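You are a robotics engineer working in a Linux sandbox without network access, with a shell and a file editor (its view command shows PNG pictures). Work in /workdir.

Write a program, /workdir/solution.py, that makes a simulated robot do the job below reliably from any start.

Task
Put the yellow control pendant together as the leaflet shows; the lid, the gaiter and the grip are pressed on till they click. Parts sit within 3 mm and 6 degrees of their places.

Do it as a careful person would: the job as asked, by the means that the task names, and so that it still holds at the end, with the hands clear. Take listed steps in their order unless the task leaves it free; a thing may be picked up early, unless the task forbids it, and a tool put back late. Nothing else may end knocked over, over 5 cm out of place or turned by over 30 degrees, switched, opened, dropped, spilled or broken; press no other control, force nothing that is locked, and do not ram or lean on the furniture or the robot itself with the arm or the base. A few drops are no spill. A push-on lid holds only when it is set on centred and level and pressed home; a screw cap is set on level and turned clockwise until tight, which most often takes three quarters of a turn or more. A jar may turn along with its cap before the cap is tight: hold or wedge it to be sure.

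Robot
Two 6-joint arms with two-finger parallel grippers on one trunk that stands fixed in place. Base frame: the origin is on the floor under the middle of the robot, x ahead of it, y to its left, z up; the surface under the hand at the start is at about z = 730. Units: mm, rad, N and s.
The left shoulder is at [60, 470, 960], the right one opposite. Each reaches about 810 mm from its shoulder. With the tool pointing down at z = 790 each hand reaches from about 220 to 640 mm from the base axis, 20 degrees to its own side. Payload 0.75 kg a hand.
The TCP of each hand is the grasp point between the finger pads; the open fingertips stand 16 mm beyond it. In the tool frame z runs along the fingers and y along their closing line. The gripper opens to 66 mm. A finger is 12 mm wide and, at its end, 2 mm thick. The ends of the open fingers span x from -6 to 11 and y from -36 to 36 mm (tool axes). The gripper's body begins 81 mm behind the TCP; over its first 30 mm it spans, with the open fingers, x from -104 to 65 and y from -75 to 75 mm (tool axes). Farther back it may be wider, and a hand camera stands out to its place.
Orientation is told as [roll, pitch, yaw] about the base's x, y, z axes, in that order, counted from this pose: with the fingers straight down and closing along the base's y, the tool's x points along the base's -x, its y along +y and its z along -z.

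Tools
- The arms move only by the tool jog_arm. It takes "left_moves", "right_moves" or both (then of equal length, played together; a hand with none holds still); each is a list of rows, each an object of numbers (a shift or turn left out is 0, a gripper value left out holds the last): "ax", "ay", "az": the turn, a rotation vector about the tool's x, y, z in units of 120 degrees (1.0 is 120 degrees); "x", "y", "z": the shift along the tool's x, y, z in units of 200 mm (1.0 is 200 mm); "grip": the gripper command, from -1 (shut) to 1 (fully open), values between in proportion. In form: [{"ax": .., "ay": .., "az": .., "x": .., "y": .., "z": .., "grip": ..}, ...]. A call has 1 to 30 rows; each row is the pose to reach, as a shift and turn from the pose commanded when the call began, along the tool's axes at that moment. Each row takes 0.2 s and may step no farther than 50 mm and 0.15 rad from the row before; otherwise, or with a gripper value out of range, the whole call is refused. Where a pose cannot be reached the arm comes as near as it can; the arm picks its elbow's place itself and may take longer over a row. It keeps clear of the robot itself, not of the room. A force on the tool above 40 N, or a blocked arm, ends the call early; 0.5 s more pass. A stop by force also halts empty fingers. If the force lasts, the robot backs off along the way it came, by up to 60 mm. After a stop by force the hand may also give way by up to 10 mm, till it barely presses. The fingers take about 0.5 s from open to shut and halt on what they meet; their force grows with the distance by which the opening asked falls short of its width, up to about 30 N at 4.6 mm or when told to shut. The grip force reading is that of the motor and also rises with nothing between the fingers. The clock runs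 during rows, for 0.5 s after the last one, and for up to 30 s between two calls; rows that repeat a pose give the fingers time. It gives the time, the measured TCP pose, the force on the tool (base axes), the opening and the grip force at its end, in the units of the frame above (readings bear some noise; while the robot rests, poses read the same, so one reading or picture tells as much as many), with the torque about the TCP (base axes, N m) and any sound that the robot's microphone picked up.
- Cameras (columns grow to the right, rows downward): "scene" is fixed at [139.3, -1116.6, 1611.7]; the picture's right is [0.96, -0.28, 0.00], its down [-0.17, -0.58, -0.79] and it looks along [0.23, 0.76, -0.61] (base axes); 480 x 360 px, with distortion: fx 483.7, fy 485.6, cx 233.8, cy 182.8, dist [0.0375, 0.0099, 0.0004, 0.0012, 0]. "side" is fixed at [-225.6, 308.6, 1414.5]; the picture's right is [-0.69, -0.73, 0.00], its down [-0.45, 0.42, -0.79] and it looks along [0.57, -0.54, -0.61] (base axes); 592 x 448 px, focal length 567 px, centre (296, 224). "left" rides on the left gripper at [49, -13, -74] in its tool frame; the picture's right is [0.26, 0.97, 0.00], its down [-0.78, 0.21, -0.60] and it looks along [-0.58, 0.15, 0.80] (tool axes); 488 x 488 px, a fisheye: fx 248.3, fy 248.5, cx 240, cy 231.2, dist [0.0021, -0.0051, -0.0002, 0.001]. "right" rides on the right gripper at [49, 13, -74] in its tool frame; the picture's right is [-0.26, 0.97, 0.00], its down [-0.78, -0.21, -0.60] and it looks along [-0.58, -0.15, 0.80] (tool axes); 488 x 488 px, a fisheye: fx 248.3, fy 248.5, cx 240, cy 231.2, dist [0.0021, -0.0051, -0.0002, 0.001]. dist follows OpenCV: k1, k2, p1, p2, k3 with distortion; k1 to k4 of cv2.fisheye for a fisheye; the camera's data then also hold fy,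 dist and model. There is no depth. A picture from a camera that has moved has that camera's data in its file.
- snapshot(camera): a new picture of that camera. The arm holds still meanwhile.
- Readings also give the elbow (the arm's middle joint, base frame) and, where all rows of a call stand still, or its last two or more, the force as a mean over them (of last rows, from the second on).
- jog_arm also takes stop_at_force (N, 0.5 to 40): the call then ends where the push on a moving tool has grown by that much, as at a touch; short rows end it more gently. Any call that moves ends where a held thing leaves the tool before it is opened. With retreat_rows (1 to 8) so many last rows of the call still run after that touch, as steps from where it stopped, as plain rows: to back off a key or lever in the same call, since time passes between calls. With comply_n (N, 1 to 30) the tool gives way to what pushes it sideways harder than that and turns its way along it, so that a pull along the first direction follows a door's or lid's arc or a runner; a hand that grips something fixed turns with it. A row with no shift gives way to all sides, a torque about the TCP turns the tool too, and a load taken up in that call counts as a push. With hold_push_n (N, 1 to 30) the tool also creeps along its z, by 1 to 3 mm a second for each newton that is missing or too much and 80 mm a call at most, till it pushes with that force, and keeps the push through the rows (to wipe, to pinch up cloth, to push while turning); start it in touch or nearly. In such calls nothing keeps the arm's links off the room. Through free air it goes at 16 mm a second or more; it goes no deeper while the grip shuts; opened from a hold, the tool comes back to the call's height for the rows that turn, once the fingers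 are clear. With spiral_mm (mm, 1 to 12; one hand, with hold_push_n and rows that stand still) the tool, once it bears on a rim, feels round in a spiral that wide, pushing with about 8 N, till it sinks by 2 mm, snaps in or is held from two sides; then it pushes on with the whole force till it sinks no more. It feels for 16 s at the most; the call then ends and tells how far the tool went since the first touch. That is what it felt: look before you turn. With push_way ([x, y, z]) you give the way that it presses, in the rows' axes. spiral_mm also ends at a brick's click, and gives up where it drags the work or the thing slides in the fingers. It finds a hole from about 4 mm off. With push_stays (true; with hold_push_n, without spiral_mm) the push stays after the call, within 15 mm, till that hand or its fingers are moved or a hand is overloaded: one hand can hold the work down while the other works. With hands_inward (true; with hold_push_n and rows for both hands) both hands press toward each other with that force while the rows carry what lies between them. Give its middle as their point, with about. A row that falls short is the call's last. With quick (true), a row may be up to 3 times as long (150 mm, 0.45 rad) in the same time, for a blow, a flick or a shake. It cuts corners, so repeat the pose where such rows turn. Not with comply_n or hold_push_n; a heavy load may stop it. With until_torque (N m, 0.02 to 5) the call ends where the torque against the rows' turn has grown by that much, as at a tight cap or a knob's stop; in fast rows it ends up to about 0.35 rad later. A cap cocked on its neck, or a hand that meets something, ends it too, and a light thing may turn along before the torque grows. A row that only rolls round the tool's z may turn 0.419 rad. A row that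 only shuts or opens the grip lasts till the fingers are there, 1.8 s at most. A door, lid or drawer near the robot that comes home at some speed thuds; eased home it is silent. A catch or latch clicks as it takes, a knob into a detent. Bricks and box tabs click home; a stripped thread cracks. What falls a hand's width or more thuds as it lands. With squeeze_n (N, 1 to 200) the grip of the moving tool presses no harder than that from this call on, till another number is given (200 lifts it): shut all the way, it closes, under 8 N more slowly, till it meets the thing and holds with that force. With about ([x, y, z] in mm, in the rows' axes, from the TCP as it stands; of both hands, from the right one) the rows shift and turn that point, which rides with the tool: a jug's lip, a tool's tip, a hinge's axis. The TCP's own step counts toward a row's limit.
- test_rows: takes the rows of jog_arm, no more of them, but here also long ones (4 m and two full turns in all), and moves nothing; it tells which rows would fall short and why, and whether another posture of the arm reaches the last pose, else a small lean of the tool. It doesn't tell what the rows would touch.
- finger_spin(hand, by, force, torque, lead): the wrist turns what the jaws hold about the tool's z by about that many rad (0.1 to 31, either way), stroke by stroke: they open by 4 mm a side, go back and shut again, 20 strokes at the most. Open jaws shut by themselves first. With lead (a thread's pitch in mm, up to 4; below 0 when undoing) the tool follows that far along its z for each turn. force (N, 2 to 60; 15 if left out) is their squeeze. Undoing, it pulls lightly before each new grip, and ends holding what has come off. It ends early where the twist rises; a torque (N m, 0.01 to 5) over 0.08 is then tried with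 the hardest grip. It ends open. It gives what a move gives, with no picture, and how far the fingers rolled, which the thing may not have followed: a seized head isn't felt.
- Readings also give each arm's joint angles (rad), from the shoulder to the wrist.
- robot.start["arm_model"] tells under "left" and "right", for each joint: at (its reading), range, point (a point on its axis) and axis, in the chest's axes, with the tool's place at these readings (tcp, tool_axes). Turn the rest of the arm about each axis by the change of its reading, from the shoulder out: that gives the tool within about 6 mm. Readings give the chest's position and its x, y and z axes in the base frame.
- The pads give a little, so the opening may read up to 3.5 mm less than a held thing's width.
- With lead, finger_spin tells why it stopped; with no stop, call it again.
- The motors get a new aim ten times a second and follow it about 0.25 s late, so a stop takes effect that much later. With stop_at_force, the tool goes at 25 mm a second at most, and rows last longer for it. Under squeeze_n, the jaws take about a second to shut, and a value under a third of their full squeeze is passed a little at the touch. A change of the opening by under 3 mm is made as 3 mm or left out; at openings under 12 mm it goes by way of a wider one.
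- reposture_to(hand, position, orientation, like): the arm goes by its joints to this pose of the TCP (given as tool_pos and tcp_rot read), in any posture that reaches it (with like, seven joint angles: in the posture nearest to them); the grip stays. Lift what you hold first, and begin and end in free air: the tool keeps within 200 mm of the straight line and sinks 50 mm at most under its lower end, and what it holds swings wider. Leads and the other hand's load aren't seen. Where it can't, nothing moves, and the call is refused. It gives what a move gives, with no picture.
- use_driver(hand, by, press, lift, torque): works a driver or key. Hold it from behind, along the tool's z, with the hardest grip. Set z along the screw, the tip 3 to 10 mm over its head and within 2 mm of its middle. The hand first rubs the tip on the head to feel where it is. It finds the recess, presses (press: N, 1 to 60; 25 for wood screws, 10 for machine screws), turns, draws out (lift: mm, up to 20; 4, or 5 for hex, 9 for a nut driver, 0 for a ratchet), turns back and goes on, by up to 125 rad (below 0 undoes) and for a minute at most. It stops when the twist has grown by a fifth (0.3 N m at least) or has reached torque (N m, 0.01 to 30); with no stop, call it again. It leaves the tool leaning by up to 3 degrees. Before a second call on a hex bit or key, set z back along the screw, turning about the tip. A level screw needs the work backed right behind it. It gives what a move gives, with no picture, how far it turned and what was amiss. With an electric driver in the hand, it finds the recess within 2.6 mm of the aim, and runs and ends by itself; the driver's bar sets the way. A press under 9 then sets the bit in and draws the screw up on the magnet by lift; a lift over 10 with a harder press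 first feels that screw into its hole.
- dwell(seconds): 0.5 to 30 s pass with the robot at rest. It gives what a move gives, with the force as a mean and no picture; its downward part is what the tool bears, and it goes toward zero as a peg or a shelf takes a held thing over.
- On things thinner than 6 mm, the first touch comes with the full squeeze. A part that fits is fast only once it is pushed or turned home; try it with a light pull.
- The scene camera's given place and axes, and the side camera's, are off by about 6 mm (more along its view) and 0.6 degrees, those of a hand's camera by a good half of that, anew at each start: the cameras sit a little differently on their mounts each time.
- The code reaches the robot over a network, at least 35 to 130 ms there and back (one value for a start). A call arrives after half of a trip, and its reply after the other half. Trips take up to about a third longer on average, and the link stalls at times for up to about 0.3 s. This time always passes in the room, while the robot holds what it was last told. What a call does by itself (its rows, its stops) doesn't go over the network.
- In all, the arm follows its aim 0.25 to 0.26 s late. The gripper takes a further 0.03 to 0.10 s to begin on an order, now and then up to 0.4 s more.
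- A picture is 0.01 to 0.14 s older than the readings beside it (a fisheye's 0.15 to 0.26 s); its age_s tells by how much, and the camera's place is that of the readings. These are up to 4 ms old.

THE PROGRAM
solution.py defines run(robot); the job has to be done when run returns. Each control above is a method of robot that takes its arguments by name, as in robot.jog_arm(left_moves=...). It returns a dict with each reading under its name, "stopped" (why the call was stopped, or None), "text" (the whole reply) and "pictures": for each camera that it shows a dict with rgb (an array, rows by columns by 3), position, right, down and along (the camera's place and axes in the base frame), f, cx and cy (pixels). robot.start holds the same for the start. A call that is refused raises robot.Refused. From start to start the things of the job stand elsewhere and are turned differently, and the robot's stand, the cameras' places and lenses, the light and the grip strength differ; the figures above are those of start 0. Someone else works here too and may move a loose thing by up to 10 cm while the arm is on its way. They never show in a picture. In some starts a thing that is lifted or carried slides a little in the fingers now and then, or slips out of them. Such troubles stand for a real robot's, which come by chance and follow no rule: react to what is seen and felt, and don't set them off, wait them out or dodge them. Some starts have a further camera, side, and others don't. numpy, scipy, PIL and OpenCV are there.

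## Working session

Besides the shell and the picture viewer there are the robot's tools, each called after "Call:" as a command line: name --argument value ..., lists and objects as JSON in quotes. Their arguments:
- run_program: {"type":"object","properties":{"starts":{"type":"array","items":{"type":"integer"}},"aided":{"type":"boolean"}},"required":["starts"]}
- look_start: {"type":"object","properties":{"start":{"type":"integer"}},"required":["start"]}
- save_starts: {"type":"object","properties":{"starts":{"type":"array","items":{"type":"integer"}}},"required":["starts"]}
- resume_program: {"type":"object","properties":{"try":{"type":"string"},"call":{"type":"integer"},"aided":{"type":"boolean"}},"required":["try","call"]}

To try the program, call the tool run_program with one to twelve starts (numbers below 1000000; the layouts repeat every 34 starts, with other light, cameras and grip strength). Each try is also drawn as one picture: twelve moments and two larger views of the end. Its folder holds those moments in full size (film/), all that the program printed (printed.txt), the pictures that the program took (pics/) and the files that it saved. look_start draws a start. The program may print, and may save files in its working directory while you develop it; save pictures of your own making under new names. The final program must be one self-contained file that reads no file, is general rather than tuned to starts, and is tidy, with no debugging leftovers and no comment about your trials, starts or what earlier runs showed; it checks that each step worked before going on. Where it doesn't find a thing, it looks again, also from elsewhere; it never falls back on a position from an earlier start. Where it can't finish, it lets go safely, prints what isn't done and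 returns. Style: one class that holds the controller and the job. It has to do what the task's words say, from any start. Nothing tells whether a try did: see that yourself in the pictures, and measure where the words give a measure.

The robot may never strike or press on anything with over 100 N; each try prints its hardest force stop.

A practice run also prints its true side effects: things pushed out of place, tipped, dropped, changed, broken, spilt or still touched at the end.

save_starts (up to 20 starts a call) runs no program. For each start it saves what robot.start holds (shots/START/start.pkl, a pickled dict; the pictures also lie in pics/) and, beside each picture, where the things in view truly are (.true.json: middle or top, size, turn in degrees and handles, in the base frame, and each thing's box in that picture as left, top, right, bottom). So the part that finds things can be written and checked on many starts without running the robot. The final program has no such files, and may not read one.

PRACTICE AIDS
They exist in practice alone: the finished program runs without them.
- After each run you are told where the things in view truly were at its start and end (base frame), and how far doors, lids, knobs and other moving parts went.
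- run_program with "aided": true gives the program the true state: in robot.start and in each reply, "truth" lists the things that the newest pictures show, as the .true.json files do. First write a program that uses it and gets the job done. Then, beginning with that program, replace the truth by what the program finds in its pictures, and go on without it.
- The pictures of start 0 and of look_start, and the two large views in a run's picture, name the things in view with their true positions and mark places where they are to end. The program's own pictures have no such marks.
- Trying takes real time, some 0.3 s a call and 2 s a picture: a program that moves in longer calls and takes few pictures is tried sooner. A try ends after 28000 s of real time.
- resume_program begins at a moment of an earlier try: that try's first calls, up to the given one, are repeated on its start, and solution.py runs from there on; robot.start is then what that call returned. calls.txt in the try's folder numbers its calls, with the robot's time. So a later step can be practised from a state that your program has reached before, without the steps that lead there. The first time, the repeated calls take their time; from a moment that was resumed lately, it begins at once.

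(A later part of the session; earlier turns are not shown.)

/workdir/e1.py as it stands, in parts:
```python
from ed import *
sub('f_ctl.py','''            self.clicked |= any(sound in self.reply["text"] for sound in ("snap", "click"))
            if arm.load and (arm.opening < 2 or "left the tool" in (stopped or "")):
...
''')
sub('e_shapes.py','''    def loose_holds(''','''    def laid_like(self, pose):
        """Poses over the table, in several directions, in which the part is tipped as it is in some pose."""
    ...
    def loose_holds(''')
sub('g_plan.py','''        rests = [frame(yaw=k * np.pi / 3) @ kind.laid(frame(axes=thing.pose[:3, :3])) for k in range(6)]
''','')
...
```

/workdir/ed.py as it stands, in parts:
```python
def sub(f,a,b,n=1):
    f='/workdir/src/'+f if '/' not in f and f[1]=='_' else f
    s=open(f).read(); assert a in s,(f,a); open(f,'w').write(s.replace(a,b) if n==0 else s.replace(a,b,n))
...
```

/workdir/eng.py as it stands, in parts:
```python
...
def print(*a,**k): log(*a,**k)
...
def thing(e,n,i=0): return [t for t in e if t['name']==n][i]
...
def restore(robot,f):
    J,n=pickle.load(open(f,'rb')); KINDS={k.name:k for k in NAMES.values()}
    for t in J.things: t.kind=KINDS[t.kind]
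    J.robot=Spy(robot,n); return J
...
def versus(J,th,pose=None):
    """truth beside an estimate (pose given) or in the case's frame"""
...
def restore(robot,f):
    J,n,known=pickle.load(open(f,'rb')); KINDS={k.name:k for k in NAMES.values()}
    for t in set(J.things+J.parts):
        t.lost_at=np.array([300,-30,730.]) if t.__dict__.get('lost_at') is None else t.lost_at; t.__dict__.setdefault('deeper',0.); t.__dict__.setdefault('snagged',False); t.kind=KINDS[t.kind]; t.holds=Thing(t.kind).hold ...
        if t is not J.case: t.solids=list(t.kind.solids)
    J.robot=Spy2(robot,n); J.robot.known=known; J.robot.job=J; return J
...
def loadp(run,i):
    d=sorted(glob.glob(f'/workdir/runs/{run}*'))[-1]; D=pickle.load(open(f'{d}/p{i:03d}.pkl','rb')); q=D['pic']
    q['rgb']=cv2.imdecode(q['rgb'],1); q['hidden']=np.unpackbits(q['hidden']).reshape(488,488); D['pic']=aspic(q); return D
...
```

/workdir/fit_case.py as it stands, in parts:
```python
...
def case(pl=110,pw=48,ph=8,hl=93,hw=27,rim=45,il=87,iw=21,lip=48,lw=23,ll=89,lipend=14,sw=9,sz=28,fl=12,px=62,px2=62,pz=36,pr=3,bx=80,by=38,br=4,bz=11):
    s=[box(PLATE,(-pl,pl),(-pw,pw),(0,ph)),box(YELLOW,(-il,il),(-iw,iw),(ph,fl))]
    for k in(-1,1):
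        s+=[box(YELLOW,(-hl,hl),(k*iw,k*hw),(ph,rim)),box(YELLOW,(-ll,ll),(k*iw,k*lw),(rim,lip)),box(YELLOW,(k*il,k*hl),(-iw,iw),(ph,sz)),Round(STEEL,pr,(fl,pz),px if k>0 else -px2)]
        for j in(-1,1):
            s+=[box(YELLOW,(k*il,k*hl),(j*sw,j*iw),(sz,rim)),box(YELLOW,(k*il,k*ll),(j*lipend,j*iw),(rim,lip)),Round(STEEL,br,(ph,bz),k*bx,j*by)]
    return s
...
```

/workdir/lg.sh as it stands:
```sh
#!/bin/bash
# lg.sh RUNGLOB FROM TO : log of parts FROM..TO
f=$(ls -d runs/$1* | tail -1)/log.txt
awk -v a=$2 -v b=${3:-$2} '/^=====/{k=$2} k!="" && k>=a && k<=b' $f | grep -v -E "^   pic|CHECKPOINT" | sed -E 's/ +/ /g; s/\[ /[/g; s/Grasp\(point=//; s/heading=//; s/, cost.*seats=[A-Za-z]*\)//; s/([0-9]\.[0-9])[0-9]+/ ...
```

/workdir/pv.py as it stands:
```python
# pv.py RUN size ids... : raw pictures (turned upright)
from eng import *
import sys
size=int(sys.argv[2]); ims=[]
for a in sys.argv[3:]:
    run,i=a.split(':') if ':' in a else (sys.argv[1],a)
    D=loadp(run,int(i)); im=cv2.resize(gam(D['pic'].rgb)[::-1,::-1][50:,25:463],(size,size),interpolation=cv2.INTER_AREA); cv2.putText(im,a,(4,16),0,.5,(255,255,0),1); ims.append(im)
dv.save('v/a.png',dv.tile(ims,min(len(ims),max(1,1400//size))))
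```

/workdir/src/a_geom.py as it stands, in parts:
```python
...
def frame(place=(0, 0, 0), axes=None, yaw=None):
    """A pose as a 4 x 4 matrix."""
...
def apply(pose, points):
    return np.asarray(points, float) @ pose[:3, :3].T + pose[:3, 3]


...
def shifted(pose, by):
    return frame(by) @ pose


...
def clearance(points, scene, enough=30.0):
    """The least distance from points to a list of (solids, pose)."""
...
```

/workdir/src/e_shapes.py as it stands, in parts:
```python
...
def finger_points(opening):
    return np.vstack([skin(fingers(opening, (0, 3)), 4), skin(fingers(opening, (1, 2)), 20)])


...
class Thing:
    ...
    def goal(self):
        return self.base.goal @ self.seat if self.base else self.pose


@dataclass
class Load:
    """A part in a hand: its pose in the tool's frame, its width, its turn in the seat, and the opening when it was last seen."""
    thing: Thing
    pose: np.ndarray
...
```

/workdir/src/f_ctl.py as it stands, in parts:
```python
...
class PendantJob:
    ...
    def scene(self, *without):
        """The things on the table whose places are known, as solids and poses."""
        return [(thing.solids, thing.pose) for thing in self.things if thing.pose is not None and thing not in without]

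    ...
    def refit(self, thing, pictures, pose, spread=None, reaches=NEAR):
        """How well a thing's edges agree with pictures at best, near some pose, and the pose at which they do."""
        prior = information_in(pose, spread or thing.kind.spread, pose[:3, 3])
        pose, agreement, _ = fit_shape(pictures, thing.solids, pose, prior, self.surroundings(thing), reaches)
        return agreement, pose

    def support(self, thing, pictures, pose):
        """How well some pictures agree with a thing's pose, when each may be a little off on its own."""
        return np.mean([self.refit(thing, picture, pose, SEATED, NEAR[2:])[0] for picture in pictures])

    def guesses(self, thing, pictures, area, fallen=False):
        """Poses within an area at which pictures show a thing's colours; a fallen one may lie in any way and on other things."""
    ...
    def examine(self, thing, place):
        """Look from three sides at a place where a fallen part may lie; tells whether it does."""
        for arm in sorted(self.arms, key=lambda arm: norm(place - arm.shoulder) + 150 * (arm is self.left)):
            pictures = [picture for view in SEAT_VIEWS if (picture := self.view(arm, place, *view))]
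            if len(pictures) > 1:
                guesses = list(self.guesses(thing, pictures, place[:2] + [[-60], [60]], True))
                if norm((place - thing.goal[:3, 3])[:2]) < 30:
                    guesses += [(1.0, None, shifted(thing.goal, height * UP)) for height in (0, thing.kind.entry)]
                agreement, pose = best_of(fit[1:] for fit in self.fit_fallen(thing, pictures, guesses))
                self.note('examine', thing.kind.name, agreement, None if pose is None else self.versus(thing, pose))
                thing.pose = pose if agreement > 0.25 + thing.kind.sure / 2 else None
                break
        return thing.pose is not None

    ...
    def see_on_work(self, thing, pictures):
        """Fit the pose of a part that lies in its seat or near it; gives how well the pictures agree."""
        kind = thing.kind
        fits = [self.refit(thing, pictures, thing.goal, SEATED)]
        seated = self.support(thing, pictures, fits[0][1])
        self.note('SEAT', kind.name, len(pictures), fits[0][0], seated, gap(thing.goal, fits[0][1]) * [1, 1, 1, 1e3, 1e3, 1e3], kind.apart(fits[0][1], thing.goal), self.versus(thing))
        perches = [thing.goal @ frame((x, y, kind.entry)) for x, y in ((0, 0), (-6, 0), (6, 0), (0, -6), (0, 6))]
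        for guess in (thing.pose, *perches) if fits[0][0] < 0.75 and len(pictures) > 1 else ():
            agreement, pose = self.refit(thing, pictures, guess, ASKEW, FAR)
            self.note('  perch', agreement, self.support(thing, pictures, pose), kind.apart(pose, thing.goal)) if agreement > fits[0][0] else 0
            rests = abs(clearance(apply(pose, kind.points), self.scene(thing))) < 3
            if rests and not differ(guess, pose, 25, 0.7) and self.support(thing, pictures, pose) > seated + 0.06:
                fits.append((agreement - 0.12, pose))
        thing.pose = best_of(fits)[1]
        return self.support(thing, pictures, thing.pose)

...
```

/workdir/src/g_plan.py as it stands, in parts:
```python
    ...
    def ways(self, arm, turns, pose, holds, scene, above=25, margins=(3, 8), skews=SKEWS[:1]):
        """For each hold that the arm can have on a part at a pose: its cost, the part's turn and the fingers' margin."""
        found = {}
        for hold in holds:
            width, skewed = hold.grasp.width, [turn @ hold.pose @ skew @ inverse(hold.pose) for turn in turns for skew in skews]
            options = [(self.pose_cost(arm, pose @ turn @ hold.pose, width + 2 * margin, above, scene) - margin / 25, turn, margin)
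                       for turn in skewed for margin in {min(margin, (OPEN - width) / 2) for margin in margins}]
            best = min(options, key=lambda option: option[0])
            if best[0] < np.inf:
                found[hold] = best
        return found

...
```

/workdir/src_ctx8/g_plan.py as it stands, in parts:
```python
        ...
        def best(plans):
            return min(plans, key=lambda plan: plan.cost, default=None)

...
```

```bash
cd /workdir && ./lg.sh 049_start239 4 6 | grep -v -E "travel|step|WIDTH|down |squash|perch" | cut -c1-140 | head -120
```

```text
===== 4 joystick board cpu 34
[356.0] PLAN joystick board left 0.3 (36.0, 0, 5.5) 22 18.5 (array([298.1, 15.4]), 0)
[359.7] locate joystick board 0.7 0.7 [-1.9 1.6 -0.9 -25.6 26.1 -1.5]
[371.1] at grasp [0.8 0.8 0.5] [-0.8 2. 1.3]
[372.5] closed 21.0 31.2 [0.9 0.4 0.1] [-1.3 2.2 1.2]
[373.8] load 0.8 True [0.3 0.0 1.4 -3.0 5.8 2.5] 21.0
[376.5] load 0.8 True [0.1 0.0 0.0 -3.1 1.8 0.3] 21.0
[383.7] aside [1.4 -1.6 3.1] [-3.3 3.6 8.7]
[387.2] PLAN joystick board right -0.1 (36.0, 0, 5.5) 22 10.0 None
 MOVED joystick board [296.0, 20.0, 787.0] 90.0 1 -> [300.0, 14.0, 767.0] 89.0 0
[395.9] locate joystick board 0.8 0.8 [-3.9 0.4 -2.4 -7.1 -1.6 5.4]
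[407.4] at grasp [-0.3 1.5 0.8 ] [0. -1.4 1.4]
[408.7] closed 21.0 31.8 [-0.5 1.1 0.3] [-0.8 -2.5 1.1]
[410.1] load 0.8 True [0.5 0.2 2.6 2.4 7.0 -2.4] 21.0
[417.6] load 0.8 True [0.2 0.2 0.2 -2.9 -0.4 0.3] 21.0
[417.6] locate case 0.6 0.6 [0.8 0.1 -0.5 1.9 -0.5 -3.2]
[419.4] DROPPED joystick board [-6.7 -1.8 29.8 ]
[422.0] TROUBLE test drop TRUE [2. -0.1 33.5] yaw 0 tilt 0 at [422.0, -139.0, 829.0]
 MOVED joystick board [422.0, -139.0, 829.0] -88.0 0 -> [455.0, -137.0, 790.0] -89.0 56
[428.4] suspect joystick board 0.6 0.4 err [-1. -14. 4.] yaw -4 tilt 85/56
[444.8] examine joystick board 0.7 err [0. -1. -1.] yaw -0 tilt 56/56
[459.7] PLAN joystick board right 2.1 (36.0, 0, 26) 8 3.1 (array([358.1, 63.4]), 29)
[469.8] locate joystick board 0.7 0.7 [0.0 -1.3 0.7 32.8 -20.8 -6.6]
[483.2] at grasp [0.0 0.9 0.2] [0.8 0. 0.6]
[484.5] closed 6.6 31.9 [-0.4 0.5 -1.2] [-0.0 -0.3 2.3 ]
[485.9] load 0.8 True [0.2 -1.0 -0.4 -19.1 -7.2 6.5] 6.6
[489.4] load 0.7 True [0.3 -0.8 0.4 -19.5 -34.9 31.3] 6.6
[496.4] aside [0.0 3.5 2.9] [-1.2 -1.9 3.9]
 MOVED joystick board [374.0, 70.0, 793.0] -72.0 28 -> [367.0, 69.0, 767.0] -74.0 0
[510.4] suspect joystick board 0.8 0.8 err [-1. -1. 1.] yaw 0 tilt 0/0
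[531.8] examine joystick board 0.7 err [-2. -2. -1.] yaw -0 tilt 0/0
[531.8] PLAN joystick board right -0.0 (36.0, 0, 5.5) 22 10.0 None
[544.7] locate joystick board 0.8 0.8 [3.1 -3.3 -2.9 -11.7 -14.0 1.3]
[563.3] at grasp [-0.8 0.4 0.7] [-0.5 -2.2 0.9]
[564.7] closed 21.0 32.1 [-0.4 0.5 0.4] [-1.2 -2.7 1.2]
[566.0] load 0.8 True [0.5 3.0 4.4 14.9 3.3 2.0] 21.0
[569.1] load 0.8 True [0.1 -0.1 0.0 -1.6 0.0 -0.2] 21.0
[569.1] locate case 0.7 0.7 [-0.7 -0.2 0.8 5.9 0.7 3.6]
[576.0] load 0.7 True [0.0 -0.0 -0.0 1.1 1.2 1.6] 21.0
[576.0] locate case 0.7 0.7 [-0.0 0.3 0.7 0.9 -0.1 0.8]
[583.3] lined up [0.2 -0.4 22.7] [1.2 3.0 -0.1]
[596.6] load 0.7 True [0.0 0.0 -0.1 -0.5 -1.0 2.5] 21.0
[596.6] end [-0.5 0.2 -0.0]
[601.2] locate case 0.7 0.7 [-0.2 0. -0.7 -2.7 0.2 -1.6]
[601.2] SEAT joystick board 1 0.6 0.7 [-0.5 -0.2 -0.6 5.2 5.9 5.9] 0.8 TRUE [0. 0. -0.5] yaw 0 tilt 0 at [422.0, -137.0, 795.0]
[601.2] RESULT ok joystick board
===== 5 keypad cpu 69
[601.2] PLAN keypad right -0.3 (12, 0, 15.5) 16 0.0 None
[606.6] locate keypad 0.6 0.6 [0.3 0.6 0.1 -0.3 0.1 -11.5]
[612.6] at grasp [-0.4 1.0 -0.6] [-0.6 0.2 1.3]
[614.7] closed 14.4 15.2 [-1.5 1.2 -2.0] [-0.4 -0.1 2.1]
[616.1] load 0.5 True [0.5 -1.3 0.1 -2.9 -6.9 49.1] 14.4
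[622.9] load 0.4 False [0.0 0.0 0.0 -0.6 -16.6 3.6] 14.4
[622.9] locate case 0.6 0.6 [1.0 0.2 -0.7 0.3 0.5 -1.8]
[625.2] DROPPED keypad [-0.9 4.2 57.1]
[628.0] TROUBLE test drop TRUE [-2.5 1.3 83.5] yaw 1 tilt 1 at [422.0, -109.0, 857.0]
 MOVED rubber keypad [422.0, -109.0, 857.0] -87.0 1 -> [421.0, -109.0, 776.0] -87.0 6
[640.5] examine keypad 0.2 err [38. -66. -33.] yaw -1 tilt 0/6
[647.0] suspect keypad 0.7 0.5 err [28. 361. 4.] yaw -88 tilt 109/6
[665.1] examine keypad 0.1 err [71. 423. -35.] yaw 87 tilt 102/6
[665.1] suspect keypad 0.6 0.2 err [36. 397. -22.] yaw 73 tilt 100/6
[681.1] examine keypad 0.0 err [-8. 417. -35.] yaw -63 tilt 102/6
[702.5] suspect keypad 0.6 0.4 err [111. 392. -16.] yaw -89 tilt 99/6
[726.7] examine keypad 0.0 err [102. 421. 14.] yaw 87 tilt 12/6
[726.7] suspect keypad 0.6 0.4 err [-18. -7. 24.] yaw -2 tilt 20/6
[746.4] examine keypad 0.5 err [-2. -2. 2.] yaw -0 tilt 3/6
[746.4] PLAN keypad right -0.1 (12, 0, 15.5) 16 3.3 None
[753.6] locate keypad 0.4 0.4 [-1.4 0.0 2.2 0.1 -0.0 -5.7]
[773.6] at grasp [1.3 1.3 0.4] [0.5 0.6 1. ]
[775.6] closed 14.4 15.1 [-1.0 0.7 -1.7] [0.1 -0.3 1.4]
[776.9] load 0.3 True [1.7 0.1 -1.2 -0.0 -68.3 -3.3 ] 14.4
[784.0] load 0.4 False [0.5 -0.0 -0.7 -0.3 -34.0 -2.8] 14.4
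[784.0] locate case 0.7 0.7 [-0.0 -0.3 0.4 -0.6 1.0 -1.8]
[790.1] load 0.4 False [-0.1 0.0 -0.1 -0.2 -9.9 -5.0] 14.4
[790.1] locate case 0.7 0.7 [0.0 -0.1 -0.2 -3.9 -2.0 1.6]
[805.1] lined up [-0.1 -0.3 7.0] [-4.5 0. -4.0]
[809.9] load 0.7 True [-0.7 0.1 0.4 1.3 14.5 -2.4] 14.4
[809.9] glance 0.7 [-0.1 0.1 0.2 -0.9 -1.1 -0.7]
[816.3] wiggle 1 [0.5 0.6 3.9] [0.4 -1.4 6. ] 14.4
[816.3] load 0.7 True [-0.0 -0.0 0.0 0.7 -3.3 0.0] 14.4
[816.3] glance 0.7 [-0.0 0.1 0.0 -0.7 -0.7 -0.0]
[822.7] wiggle 2 [-0.0 0.5 3.9] [0.1 0. 3.2] 14.4
[823.6] load 0.7 True [0.1 0.1 -0.1 1.1 -10.1 0.0] 14.4
[823.6] glance 0.7 [0.1 0.0 -0.3 0.8 -0.1 1.0]
[830.1] wiggle 3 [-0.4 1.4 3.3] [0.1 -0.1 5.8] 14.4
[830.1] load 0.5 False [1.3 -0.0 -1.3 1.2 -48.6 -0.3] 14.4
[830.1] glance 0.7 [-0.1 -0.2 0.2 -1.2 -0.5 0.1 ]
[836.5] wiggle 4 [-0.1 -0.3 2.8] [-0.1 -0.3 3.1] 14.4
[837.5] load 0.5 True [0.0 0.2 0.0 0.4 -3.6 -4.1] 14.4
[837.5] glance 0.7 [0.6 0.1 -0.1 1.2 1.8 -1.6]
[844.0] wiggle 5 [0.7 2.2 2.6] [-0.8 -0.8 4.3] 14.4
[844.9] load 0.7 True [0.1 0.0 0.1 0.0 -9.4 0.0] 14.4
[844.9] glance 0.7 [-0.2 0.0 0.2 0.1 -0.5 1.0]
[851.4] wiggle 6 [-0.9 -0.8 2.0] [-0.5 -0.9 4. ] 14.4
[852.3] load 0.2 False [0.5 0.2 -0.6 1.1 -8.9 -7.2] 14.4
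[852.3] glance 0.6 [0.6 0.0 -0.3 -0.1 1.1 0.5]
[859.0] wiggle 7 [0.3 0.6 1.7] [-1.8 -0.3 3.5] 14.4
[860.0] load 0.7 True [-0.2 0.0 0.6 -0.7 13.8 -2.6 ] 14.4
[860.0] end [0.2 0.8 2.3]
[864.9] locate case 0.7 0.7 [-1.0 -0.1 0.2 2.1 1.8 -0.7]
[864.9] SEAT keypad 1 0.6 0.7 [0.9 0.2 0.4 -1.7 3.9 -0.8] 1.2 TRUE [1.5 0.2 0.5] yaw 0 tilt 0 at [421.0, -113.0, 774.0]
[869.5] locate case 0.7 0.7 [0.4 0.2 -0.1 -1.7 -2.0 -1.7]
[869.5] SEAT keypad 2 0.7 0.7 [1.1 -0.2 0.5 -5.7 10.4 0.8] 1.5 TRUE [1.5 0.2 0.5] yaw 0 tilt 0 at [421.0, -113.0, 774.0]
[876.5] locate case 0.7 0.7 [-1.0 -0.1 -0.1 0.8 -0.7 5.0]
[876.5] SEAT keypad 3 0.6 0.6 [1.1 -0.2 0.9 -5.6 25.6 -4.4] 2.3 TRUE [1.5 0.2 0.5] yaw 0 tilt 0 at [421.0, -113.0, 774.0]
[876.5] RESULT ok keypad
===== 6 gasket cpu 108
[888.5] PLAN gasket left 1.4 (0, 0, 0.5) 54 9.6 (array([310.1, 39.4]), 0)
[894.5] locate gasket 0.9 0.9 [-0.9 -0.2 3.0 -0.5 0.1 -4.2]
[900.1] at grasp [0.0 0.2 -0.8] [-3.2 1.6 0.5]
[904.0] closed 25.8 7.9 [0.6 -0.5 -4.5] [-2.0 1.6 0.9]
[905.4] load 0.9 True [1.0 0.0 -1.0 2.5 3.7 -1.4] 25.8
 STOP 481 stopped in row 7 (left hand): the held thing left the tool; the commanded pose is now the measured one
[907.9] SLIP gasket [340.8 43.6 811.7]
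[910.8] TROUBLE the gasket slipped out of the fingers TRUE [-238.8 96.4 4.4] yaw 5 tilt 0 at [510.0, 105.0, 780.0]
 MOVED lid gasket [510.0, 105.0, 780.0] -83.0 0 -> [426.0, 62.0, 744.0] -86.0 0
[916.0] suspect gasket 0.9 0.8 err [5. 3. -12.] yaw 0 tilt 0/0
[933.9] examine gasket 0.9 err [-2. -1. -4.] yaw 0 tilt 0/0
[933.9] PLAN gasket right 1.5 (35, 0, 0.5) 54 18.6 None
[947.9] locate gasket 0.9 0.9 [-1.0 0.0 3.6 -0.7 -1.1 -1.4]
```

```bash
cd /workdir && ./lg.sh 049_start239 6 7 | sed -n '/^\[947.9/,$p' | grep -v -E "travel|step|WIDTH|down |perch" | cut -c1-140 | head -75
```

```text
[947.9] locate gasket 0.9 0.9 [-1.0 0.0 3.6 -0.7 -1.1 -1.4]
[955.6] at grasp [-0.9 -0.2 -0.3] [-2.3 -3.5 1.2]
[959.5] closed 25.5 8.6 [-0.2 0.8 -1.1] [-1.5 -1.9 1.3]
[960.9] load 0.9 True [-0.8 0.0 1.0 -2.4 4.6 4.3] 25.2
[964.0] load 0.9 True [0.1 0.0 0.0 -1.4 2.7 1.6] 25.2
[964.0] locate case 0.6 0.6 [1.1 0.0 0.0 2.5 0.2 -3.9]
[965.9] DROPPED gasket [-0.7 -5.3 71.6]
[968.5] TROUBLE test drop TRUE [0. 1. 70.4] yaw 0 tilt 0 at [423.0, -137.0, 846.0]
 MOVED lid gasket [423.0, -137.0, 846.0] -88.0 0 -> [417.0, -150.0, 772.0] -90.0 9
[973.1] suspect gasket 0.7 0.7 err [-1. -2. 2.] yaw 0 tilt 8/9
[987.8] examine gasket 0.7 err [-0. -1. 0.] yaw -0 tilt 8/9
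[987.8] PLAN gasket right 1.7 (35, 0, 0.5) 54 8.8 None
[999.0] locate gasket 0.7 0.7 [-0.4 0.1 -0.2 7.8 -3.3 -0.9]
[1012.6] at grasp [0.7 0.7 1.5] [0.5 0.8 1. ]
[1013.6] at grasp [-0.1 0.0 -2.5] [-0.8 -1. 1.1]
[1019.5] BAD GRASP 58.5
[1022.4] TROUBLE the fingers got no good hold of the gasket TRUE [12.8 -5.5 -3.6] yaw -2 tilt 9 at [417.0, -150.0, 772.0]
[1022.4] PLAN gasket right 1.8 (35, 0, 0.5) 54 8.8 None
[1032.1] locate gasket 0.8 0.8 [0.0 -0.3 0.8 8.3 3.2 2.9]
[1042.9] at grasp [0.5 1.6 0.0] [0.7 -0.1 1. ]
[1048.8] BAD GRASP 58.2
[1051.7] TROUBLE the fingers got no good hold of the gasket TRUE [12.8 -5.5 -3.6] yaw -3 tilt 9 at [417.0, -150.0, 772.0]
[1051.7] PLAN gasket right 1.7 (0, 0, 0.5) 54 9.2 None
[1061.2] locate gasket 0.7 0.7 [-0.0 0.8 0.4 -2.2 0.1 -5.8]
[1069.7] at grasp [0.3 1.1 0.3] [1.2 0.2 0.4]
[1075.6] BAD GRASP 60.0
[1078.3] TROUBLE the fingers got no good hold of the gasket TRUE [12.8 -5.5 -2.6] yaw -3 tilt 9 at [417.0, -150.0, 773.0]
[1078.3] PLAN gasket right 1.8 (70, 0, 0.5) 54 9.2 None
[1083.3] locate gasket 0.7 0.7 [-0.1 0.2 -0.2 -4.1 1.4 -5.7]
[1094.6] at grasp [0.7 0.6 0.9 ] [-0.3 0.2 1.8]
[1095.5] at grasp [0.7 0.9 0.2 ] [-0.2 0.4 1.5]
[1101.5] BAD GRASP 59.1
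[1104.4] TROUBLE the fingers got no good hold of the gasket TRUE [12.8 -5.5 -2.6] yaw -3 tilt 9 at [417.0, -150.0, 773.0]
[1104.4] RESULT FAIL gasket the gasket slipped out of the fingers, test drop, the fingers got no good hold of the gasket TRUE [12.8 -5.5 -2.
===== 7 lid cpu 140
 MOVED rubber keypad [421.0, -113.0, 774.0] 92.0 0 -> [412.0, -113.0, 776.0] 92.0 27
 MOVED lid gasket [417.0, -150.0, 773.0] -91.0 9 -> [411.0, -148.0, 784.0] -93.0 16
 MOVED joystick board [422.0, -138.0, 795.0] -88.0 0 -> [404.0, -138.0, 795.0] -88.0 27
[1114.8] PLAN lid left 1.6 (36.0, 0, 11.8) 28 0.0 (array([286.1, 3.4]), 0)
[1121.4] locate lid 0.6 0.6 [-1.2 -0.1 2.2 1.5 0.9 0.0]
[1132.0] at grasp [-0.3 -1.2 0.9 ] [-0.8 1.8 1. ]
[1133.0] at grasp [-0.2 -1.5 0.6] [-2. 1.4 0.1]
[1134.3] closed 25.8 32.0 [0.3 -1.4 0.4 ] [-1.2 1.4 1.3]
[1135.7] load 0.6 True [0.1 0.1 1.6 -6.8 4.1 -2.0] 25.8
[1141.1] load 0.2 False None 24.3
[1148.4] aside [1.6 -1.3 4.3] [-2.7 2.8 7. ]
[1151.1] PLAN lid right 0.0 (0, 0, 6.3) 54 10.0 None
 MOVED pendant lid [276.0, 21.0, 755.0] 21.0 10 -> [279.0, 18.0, 738.0] 22.0 0
[1161.1] locate lid 0.0 0.7 [2.4 17.5 1.2 0.6 -3.3 -395.9 ]
[1161.1] PLAN lid right 0.1 (0, 0, 6.3) 54 10.2 None
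[1166.1] locate lid 0.8 0.8 [-0.2 -0.2 -0.4 -0.5 0.2 -1.4]
[1181.4] at grasp [-0.7 0.2 0.8] [-0.8 -2.2 1.7]
[1182.8] closed 53.4 32.1 [-0.2 0.4 0.2] [-1. -2.4 1.0]
[1184.1] load 0.8 True [-0.5 0.0 0.9 0.1 -3.5 -4.6] 53.4
[1189.4] load 0.8 True [0.0 0.0 0.0 -0.1 0.8 -0.3] 53.4
[1189.4] locate case 0.5 0.5 [-0.5 -0.4 -0.3 -3.2 -0.1 14.4]
[1193.6] DROPPED lid [2.0 -0.3 35.7]
[1196.3] TROUBLE test drop TRUE [0.6 -70.1 69.2] yaw 0 tilt 0 at [351.0, -140.0, 848.0]
 MOVED pendant lid [351.0, -140.0, 848.0] -88.0 0 -> [431.0, -137.0, 793.0] -81.0 14
[1209.9] examine lid 0.7 err [-1. -1. 1.] yaw -0 tilt 14/14
[1209.9] PLAN lid right 0.1 (0, 0, 6.3) 54 20.7 None
[1223.9] locate lid 0.8 0.8 [-0.1 1.0 -0.8 -0.5 3.0 3.4 ]
[1235.1] at grasp [0.2 0.7 1.3] [0.1 -0.4 0.9]
[1236.0] at grasp [-0.3 0.2 -1.1] [-0.3 -0.7 -0.1]
[1237.4] closed 53.4 32.3 [-0.7 0.1 -2.2] [-0.4 -0.8 2.3]
[1238.8] load 0.8 True [-0.5 0.1 -0.0 2.3 12.2 -8.9] 53.4
[1241.1] load 0.8 True [0.1 -0.0 -0.0 0.5 0.3 -0.3] 53.4
[1241.1] locate case 0.5 0.5 [0.3 -0.2 0.5 -1.5 0.1 0.2]
 STOP 636 stopped in row 9 (right hand): the held thing left the tool; the commanded pose is now the measured one
[1259.2] SLIP lid [418.0 -141.8 795.3]
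[1266.5] TROUBLE the lid slipped out of the fingers TRUE [0.5 -71.1 69.2] yaw 1 tilt 0 at [350.0, -140.0, 848.0]
 MOVED pendant lid [350.0, -140.0, 848.0] -87.0 0 -> [408.0, -139.0, 800.0] -92.0 62
[1281.0] examine lid 0.1 err [-10. -29. -31.] yaw -0 tilt 25/62
[1342.6] suspect lid 0.4 0.3 err [56. 167. -55.] yaw -172 tilt 26/62
[1361.3] examine lid -0.0 err [2. 141. -12.] yaw -3 tilt 13/62
```

```bash
cd /workdir && awk '/^===== 5/{p=1} p' runs/049_start239/log.txt | grep -E "pic |examine|DROPPED" | head -12; awk '/^===== 6/{p=1} p' runs/049_start239/log.txt | sed -n '/^\[1094.6/,/^\[1121/p' | sed -E 's/ +/ /g' | cut -c1-150; cat t34.py
```

```text
   pic 74 call 348
   pic 75 call 355
   pic 76 call 357
[625.2] DROPPED keypad [-0.9   4.26 57.12]
   pic 77 call 362
   pic 78 call 364
   pic 79 call 366
[640.5] examine keypad 0.25 err [ 38. -66. -33.] yaw -1 tilt 0/6
   pic 80 call 368
   pic 81 call 371
   pic 82 call 373
   pic 83 call 375
[1094.6] at grasp [0.77 0.62 0.9 ] [-0.3 0.2 1.8]
[1095.5] at grasp [0.76 0.92 0.2 ] [-0.2 0.4 1.5]
[1101.5] BAD GRASP 59.1
[1104.4] TROUBLE the fingers got no good hold of the gasket TRUE [12.8 -5.5 -2.6] yaw -3 tilt 9 at [417.0, -150.0, 773.0]
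[1104.4] RESULT FAIL gasket the gasket slipped out of the fingers, test drop, the fingers got no good hold of the gasket TRUE [12.8 -5.5 -2.6] yaw -3 
CHECKPOINT 7 call 563
===== 7 lid cpu 140
[1104.4] travel right [ 330. -330. 950.] 1 30.0
[1112.0] travel left [274.3 29.31 933.62] 1 30.0
 MOVED rubber keypad [421.0, -113.0, 774.0] 92.0 0 -> [412.0, -113.0, 776.0] 92.0 27
 MOVED lid gasket [417.0, -150.0, 773.0] -91.0 9 -> [411.0, -148.0, 784.0] -93.0 16
 MOVED joystick board [422.0, -138.0, 795.0] -88.0 0 -> [404.0, -138.0, 795.0] -88.0 27
 pic 132 call 566
[1114.8] PLAN lid left 1.63 (36.0, 0, 11.8) 28 0.079 (array([286.19, 3.42]), 0)
[1114.8] travel left [227.77 24.93 786.48] 1 30.0
 pic 133 call 568
[1121.4] locate lid 0.678 0.678 [-1.21 -0.11 2.28 1.59 0.93 0.04]
# replay seat checks from logs: t34.py run:part ...
from eng import *
import sys,re
class R:
    start={}; Refused=Exception
for a in sys.argv[1:]:
    run,k=a.split(':'); d=sorted(glob.glob(f'runs/{run}*'))[-1]; L=open(d+'/log.txt').read().splitlines()
    J=restore(R(),f'{d}/ck_{k}.pkl'); th=J.parts[int(k)]; J.robot.known={}
    i0=[i for i,l in enumerate(L) if l.startswith('===== %s '%k)][0]; i1=min([i for i,l in enumerate(L) if l.startswith('=====') and i>i0]+[len(L)])
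    groups=[]; pic=None; recent=[]
    for l in L[i0:i1]:
        m=re.match(r'   pic (\d+)',l)
        if m: pic=int(m[1]); recent.append(pic)
        m=re.search(r'SEAT \D+ (\d) .*(TRUE.*) at',l)
        if m:
            if m[1]=='1': groups.append([None,None])
            groups[-1]=[recent[-int(m[1]):],m[2]]
    for ids,true in groups:
        pics=[]; print(a,ids,true)
        for i in ids:
            D=loadp(run,i); p=D['pic']; 
            if not pics: J.case.pose=[T for n,T in D['things'] if n=='case'][0]
            before=J.case.pose; J.note=lambda *x:None
            if J.locate(J.case,p):
                for e in pics: e.pose=J.case.pose@inverse(before)@e.pose
                pics.append(p); 
        th.pose=th.goal; out=[]; J.note=lambda *x:out.append(' '.join('%.2f'%v for v in x if isinstance(v,float)))
        ag=J.see_on_work(th,pics); print('    ','|'.join(out),'=> %.2f apart %.1f'%(ag,th.kind.apart(th.pose,th.goal)))
```

```bash
cd /workdir && ls runs/049_start239/film | head -20; sed -n '555,566p' runs/049_start239/calls.txt | cut -c1-160; python pv.py 049_start239 330 130 131 132 
```

```text
00_0s.png
01_42s.png
02_105s.png
03_152s.png
04_222s.png
05_349s.png
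06_485s.png
07_756s.png
08_888s.png
09_1052s.png
10_1299s.png
11_1493s.png
555 1086.2 s jog_arm
556 1088.6 s jog_arm
557 1090.9 s jog_arm
558 1093.3 s jog_arm
559 1094.6 s jog_arm
560 1095.5 s jog_arm
561 1101.5 s jog_arm
562 1102.8 s jog_arm
563 1104.4 s jog_arm
564 1112.0 s jog_arm
565 1114.8 s jog_arm
566 1114.8 s snapshot
```

View /workdir/v/a.png

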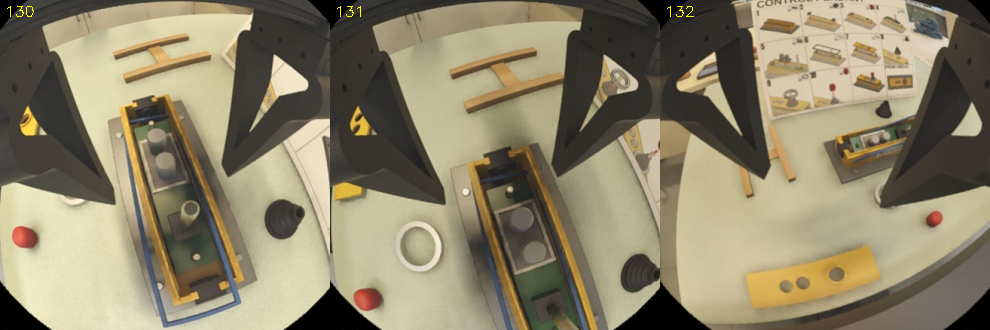

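```bash
cd /workdir && python - <<'E'
from ed import *
sub('g_plan.py','''            best = min(options, key=lambda option: option[0])
            if best[0] < np.inf:
                found[hold] = best
''','''            for cost, turn, margin in sorted(options, key=lambda option: option[0]):
                if cost < np.inf and clearance(apply(pose @ turn @ hold.pose, finger_points(round(width))), scene, 1) > -1:
                    found[hold] = cost, turn, margin
                    break
''')
E
cat > t47.py <<'E'
# replay examine: t47.py run part pic ids
from eng import *
import sys
class R:
    start={}; Refused=Exception
run,k=sys.argv[1:3]; d=sorted(glob.glob(f'runs/{run}*'))[-1]
J=restore(R(),f'{d}/ck_{k}.pkl'); th=J.parts[int(k)]; th.pose=None
Ds=[loadp(run,int(i)) for i in sys.argv[3:]]; pics=[D['pic'] for D in Ds]; J.case.pose=[T for n,T in Ds[0]['things'] if n=='case'][0]
J.robot.known=dict(enumerate(Ds[-1]['truth'])); print(J.versus(th))
place=th.goal[:3,3]
g=list(J.guesses(th,pics,place[:2]+[[-60],[60]],True))+[(1.0,None,shifted(th.goal,h*UP)) for h in (0,th.kind.entry)]
for score,src,guess in sorted(g,key=lambda x:-x[0])[:16]:
    pose=J.refit(th,pics,guess,DROPPED,FAR)[1]; P=apply(pose,th.kind.points)
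    print('%.2f'%score,J.versus(th,guess),'->',J.versus(th,pose),'clear %.1f sup %.2f'%(clearance(P,J.scene(th)),J.support(th,pics,pose)))
E
python t47.py 049_start239 5 77 78 79
```

```text
TRUE [-2.5  0.3  2.5] yaw 1 tilt 6 at [421.0, -109.0, 776.0]
1.00 err [-1. -5. -2.] yaw -0 tilt 0/6 -> err [-0. -4. -5.] yaw -2 tilt 7/6 clear -0.8 sup 0.22
1.00 err [-1. -5.  2.] yaw -0 tilt 0/6 -> err [ 0. -4. -6.] yaw -2 tilt 7/6 clear -1.0 sup 0.22
0.57 err [-39. -65. -12.] yaw 10 tilt 0/6 -> err [-35. -71. -20.] yaw -0 tilt 13/6 clear -1.8 sup 0.21
0.57 err [-37. -65. -32.] yaw 3 tilt 0/6 -> err [-35. -59.   5.] yaw -1 tilt 12/6 clear -2.6 sup 0.31
0.55 err [-39. -63.  12.] yaw -4 tilt 0/6 -> err [-35. -69. -15.] yaw -1 tilt 18/6 clear -1.7 sup 0.20
0.53 err [-33. -71.  10.] yaw -32 tilt 102/6 -> err [-38. -71.   9.] yaw -27 tilt 122/6 clear -1.3 sup 0.08
0.53 err [ -0.  13. -35.] yaw 13 tilt 102/6 -> err [ -0.  13. -35.] yaw 13 tilt 102/6 clear -4.6 sup 0.00
0.53 err [-33. -57.  10.] yaw -32 tilt 102/6 -> err [-38. -58.   7.] yaw -29 tilt 118/6 clear -2.0 sup 0.09
0.53 err [-30. -64. -15.] yaw 2 tilt 102/6 -> err [-34. -63. -38.] yaw -1 tilt 91/6 clear -5.2 sup 0.34
0.53 err [ 39. -65. -32.] yaw 3 tilt 0/6 -> err [ 38. -69. -39.] yaw -1 tilt 2/6 clear 1.9 sup 0.31
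0.52 err [ 47. -71.  10.] yaw -32 tilt 102/6 -> err [ 46. -71.   5.] yaw -42 tilt 108/6 clear -1.7 sup 0.13
0.52 err [-41. -55.  10.] yaw -29 tilt 102/6 -> err [-40. -56.  10.] yaw -31 tilt 99/6 clear -0.4 sup 0.07
0.52 err [-42. -64. -15.] yaw -6 tilt 102/6 -> err [-31. -78. -30.] yaw -1 tilt 118/6 clear -5.4 sup 0.10
0.51 err [-39. -53. -12.] yaw 10 tilt 0/6 -> err [-36. -49. -21.] yaw -1 tilt 14/6 clear -4.5 sup 0.16
0.51 err [ 41. -63. -12.] yaw 3 tilt 0/6 -> err [ 41. -67. -22.] yaw -1 tilt 18/6 clear -4.3 sup 0.15
0.51 err [-39. -49.  12.] yaw -4 tilt 0/6 -> err [-35. -49.   6.] yaw -0 tilt 10/6 clear -2.5 sup 0.33
```

```bash
cd /workdir && cat >> t47.py <<'E'
print()
for x,y in ((0,0),(-5,0),(5,0),(0,-5),(0,5)):
  o=''
  for sp,re_ in ((DROPPED,FAR),(ASKEW,FAR),(DROPPED,NEAR),(ASKEW,NEAR)):
    guess=th.goal@frame((x,y,th.kind.entry)); pose=J.refit(th,pics,guess,sp,re_)[1]; o+=' | %s %.2f'%(J.versus(th,pose)[4:20],J.support(th,pics,pose))
  print(x,y,o)
E
python t47.py 049_start239 5 77 78 79 | tail -5; grep -h -A8 "DROPPED" runs/049_start{238,241,242,245,246,247}/log.txt | grep -E "DROPPED|MOVED" | sed -E 's/ +/ /g; s/MOVED.*-> /   -> /; s/^\[[0-9.]+\] DROPPED//' | paste - - | cut -c1-100 | sort | head -50
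```

```text
0 0  | [ 0. -4. -6.] ya 0.22 | [-0. -4. -4.] ya 0.32 | [-0. -3. -5.] ya 0.24 | [-1. -3. -3.] ya 0.31
-5 0  | [-1. -1. -0.] ya 0.51 | [-1. -1. -0.] ya 0.51 | [-1. -1. -1.] ya 0.46 | [-1. -1. -1.] ya 0.47
5 0  | [  4.  -5. -19.] 0.14 | [ 0. -5. -9.] ya 0.09 | [-0. -9. -9.] ya 0.09 | [-1. -9. -8.] ya 0.08
0 -5  | [-8. -4. -4.] ya 0.25 | [-9. -3. -5.] ya 0.28 | [-6. -4.  3.] ya 0.12 | [-6. -4.  3.] ya 0.12
0 5  | [ 5. -1. 12.] ya 0.27 | [ 5. -1. 11.] ya 0.26 | [ 5. -4.  4.] ya 0.14 | [ 5. -4.  4.] ya 0.13
 collar [ 0.2 2.52 39.19]	    -> [403.0, -100.0, 791.0] -112.0 0
 collar [ 4.61 -0.32 53.59]	    -> [418.0, -156.0, 791.0] -93.0 0
 collar [-0.46 3.12 42.51]	    -> [434.0, -92.0, 791.0] -79.0 0
 collar [-1.59 1.56 42.24]	    -> [482.0, -216.0, 791.0] -150.0 0
 collar [-2.35 -1.19 25.24]	    -> [464.0, -78.0, 791.0] 99.0 0
 collar [-4.55 -1.72 29.95]	    -> [456.0, -245.0, 791.0] 173.0 0
 gaiter [ 0.85 1.4 57.57]	    -> [455.0, -243.0, 805.0] 77.0 4
 gaiter [ 2.52 -0.48 65.81]	    -> [480.0, -216.0, 806.0] 96.0 7
 gaiter [-1.16 -2.07 59.78]	    -> [464.0, -79.0, 801.0] 30.0 0
 gaiter [-1.76 -1.55 62.9 ]	    -> [405.0, -100.0, 806.0] -114.0 6
 gaiter [-2.02 3.55 57.24]	    -> [435.0, -92.0, 801.0] 111.0 0
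 gaiter [-3.42 1.52 60.39]	    -> [420.0, -154.0, 806.0] -95.0 6
 gasket [ 0.28 2.56 72.35]	    -> [428.0, -73.0, 779.0] -4.0 4
 gasket [ 1.21 -1.52 72.81]	    -> [449.0, -126.0, 780.0] -67.0 0
 gasket [ 2.83 -1.7 71.54]	    -> [423.0, -121.0, 779.0] 87.0 4
 gasket [ 3.26 2.88 75.05]	    -> [460.0, -206.0, 779.0] -91.0 4
 gasket [-1.82 -3.47 74.58]	    -> [480.0, -184.0, 779.0] 89.0 4
 gasket [-2.57 -3.62 74.3 ]	    -> [396.0, -140.0, 778.0] -101.0 1
 grip [ 0.01 -6.41 27.76]	    -> [272.0, -340.0, 742.0] 149.0 90
 grip [ 1.78 -1.59 29.34]	    -> [559.0, -240.0, 742.0] 58.0 90
 grip [ 6.88 3.89 33.51]	    -> [608.0, -16.0, 742.0] 131.0 90
 grip [-1. -4.73 25.32]	    -> [383.0, -564.0, 742.0] -30.0 90
 grip [-1.55 -0.62 31.68]	    -> [461.0, -79.0, 840.0] -172.0 19
 grip [-5.36 2.12 32.64]	    -> [274.0, -282.0, 742.0] -21.0 90
 joystick board [ 1.15 1.62 38.8 ]	    -> [482.0, -181.0, 795.0] -91.0 0
 joystick board [ 1.24 -4.53 21.18]	    -> [426.0, -143.0, 797.0] 80.0 44
 joystick board [ 6. -0.56 27.33]	    -> [457.0, -210.0, 795.0] -91.0 0
 joystick board [-0.09 -6.74 23.8 ]	    -> [420.0, -127.0, 809.0] -93.0 0
 joystick board [-1.94 -3.16 24.15]	    -> [432.0, -43.0, 790.0] -5.0 56
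 joystick board [-5.37 3.53 31.29]	    -> [480.0, -105.0, 787.0] 116.0 59
 keypad [ 0.7 -1.21 79.64]	    -> [458.0, -184.0, 774.0] -91.0 0
 keypad [ 1.44 1.38 73.45]	    -> [420.0, -93.0, 778.0] 88.0 11
 keypad [-0.26 -1.82 59.71]	    -> [458.0, -146.0, 776.0] -67.0 10
 keypad [-0.27 0.45 39.23]	    -> [393.0, -157.0, 774.0] 79.0 0
 keypad [-0.82 1.23 64.18]	    -> [482.0, -157.0, 774.0] 89.0 0
 keypad [-3.6 -1.38 17.61]	    -> [400.0, -74.0, 776.0] -3.0 6
 lid [ 0.05 0.05 19.82]	    -> [420.0, -120.0, 780.0] -93.0 0
 lid [ 0.44 0.27 59.28]	    -> [483.0, -176.0, 789.0] -91.0 6
 lid [ 0.62 0.36 24.92]	    -> [429.0, -76.0, 780.0] -4.0 0
 lid [ 0.86 -1.12 50.42]	    -> [397.0, -133.0, 780.0] 79.0 0
 lid [ 1.34 -1.39 41.09]	    -> [457.0, -210.0, 780.0] -91.0 0
 lid [-3.39 1.52 75.13]	    -> [444.0, -123.0, 788.0] 113.0 8
```

```bash
cd /workdir && python - <<'E'
from ed import *
sub('f_ctl.py','''[(1.0, None, shifted(thing.goal, height * UP)) for height in (0, thing.kind.entry)]''','''[(1.0, None, pose) for pose in (thing.goal, *thing.perches)]''')
sub('f_ctl.py','''        perches = [thing.goal @ frame((x, y, kind.entry)) for x, y in ((0, 0), (-6, 0), (6, 0), (0, -6), (0, 6))]
''','')
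sub('f_ctl.py','(thing.pose, *perches)','(thing.pose, *thing.perches)')
sub('f_ctl.py','[:16]:','[:20]:')
sub('e_shapes.py','''        return self.base.goal @ self.seat if self.base else self.pose
''','''        return self.base.goal @ self.seat if self.base else self.pose

    @property
    def perches(self):
        """Poses in which it may be caught on the rim of its seat."""
        return [self.goal @ frame((x, y, self.kind.entry)) for x, y in ((0, 0), (-6, 0), (6, 0), (0, -6), (0, 6))]
''')
E
for r in 244 249; do grep -B5 -m2 -E "STOP.*force|MOVED pendant case" runs/049_start$r/log.txt | grep -v "  pic" | sed -E 's/ +/ /g; s/([0-9]\.[0-9])[0-9]+/\1/g' | cut -c1-150; echo; done; grep -E "CHECKPOINT 7" runs/047_start221/log.txt; grep -B3 "SLIP lid" runs/047_start221/log.txt | grep pic; awk '/SLIP lid/{exit} /pic /{l=$0} END{print l}' runs/047_start221/log.txt
```

```text
[925.3] travel right [ 439.5 -158.3 803.8] 1 30.0
[934.7] locate damper ring 0.7 0.7 [ 1.0 0.1 1.5 -0.1 0.0 -1.4]
 WIDTH 397 right 50.2 -> 38.9 3.4 t 937.4
 WIDTH 398 right 38.9 -> 22.2 2.7 t 939.8
 STOP 405 stopped in row 3 (right hand): the force on the tool passed its limit at 40 N (the readings are from after the stop); the commanded pose is 
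--
[959.3] TROUBLE the fingers got no good hold of the damper ring TRUE [-23.2 -7.6 0.1] yaw 1 tilt 0 at [442.0, -157.0, 752.0]
[959.3] PLAN damper ring right 1.7 (0, 0, 3.5) 16 12.8 None
[959.3] travel right [ 436.5 -158.2 801.5] 1 30.0
 MOVED slot grommet [426.0, -275.0, 755.0] 85.0 0 -> [425.0, -291.0, 755.0] 84.0 0
 MOVED damper ring [426.0, -257.0, 752.0] 152.0 0 -> [425.0, -274.0, 752.0] 152.0 0
 MOVED pendant case [431.0, -195.0, 754.0] 85.0 0 -> [432.0, -213.0, 754.0] 84.0 0

[1112.7] PLAN damper ring right 3.5 (0, 0, 6) 16 31.1 (array([301.1, -27.2]), 90)
[1112.7] travel right [ 457.0 -129.5 807.0] 1 30.0
[1120.4] locate damper ring 0.7 0.7 [-0.0 0.3 -0.7 0.0 -0.5 -0.0]
 WIDTH 502 right 49.1 -> 42.9 2.9 t 1123.0
 STOP 503 stopped in row 9 (right hand): the force on the tool passed its limit at 42 N (the readings are from after the stop); the commanded pose is 
 WIDTH 503 right 42.9 -> 33.1 0.9 t 1125.4
 WIDTH 504 right 33.1 -> 33.9 2.4 t 1127.8
 STOP 505 stopped in row 9 (right hand): the force on the tool passed its limit at 47 N (the readings are from after the stop); the commanded pose is 

CHECKPOINT 7 call 508
   pic 114 call 529
```

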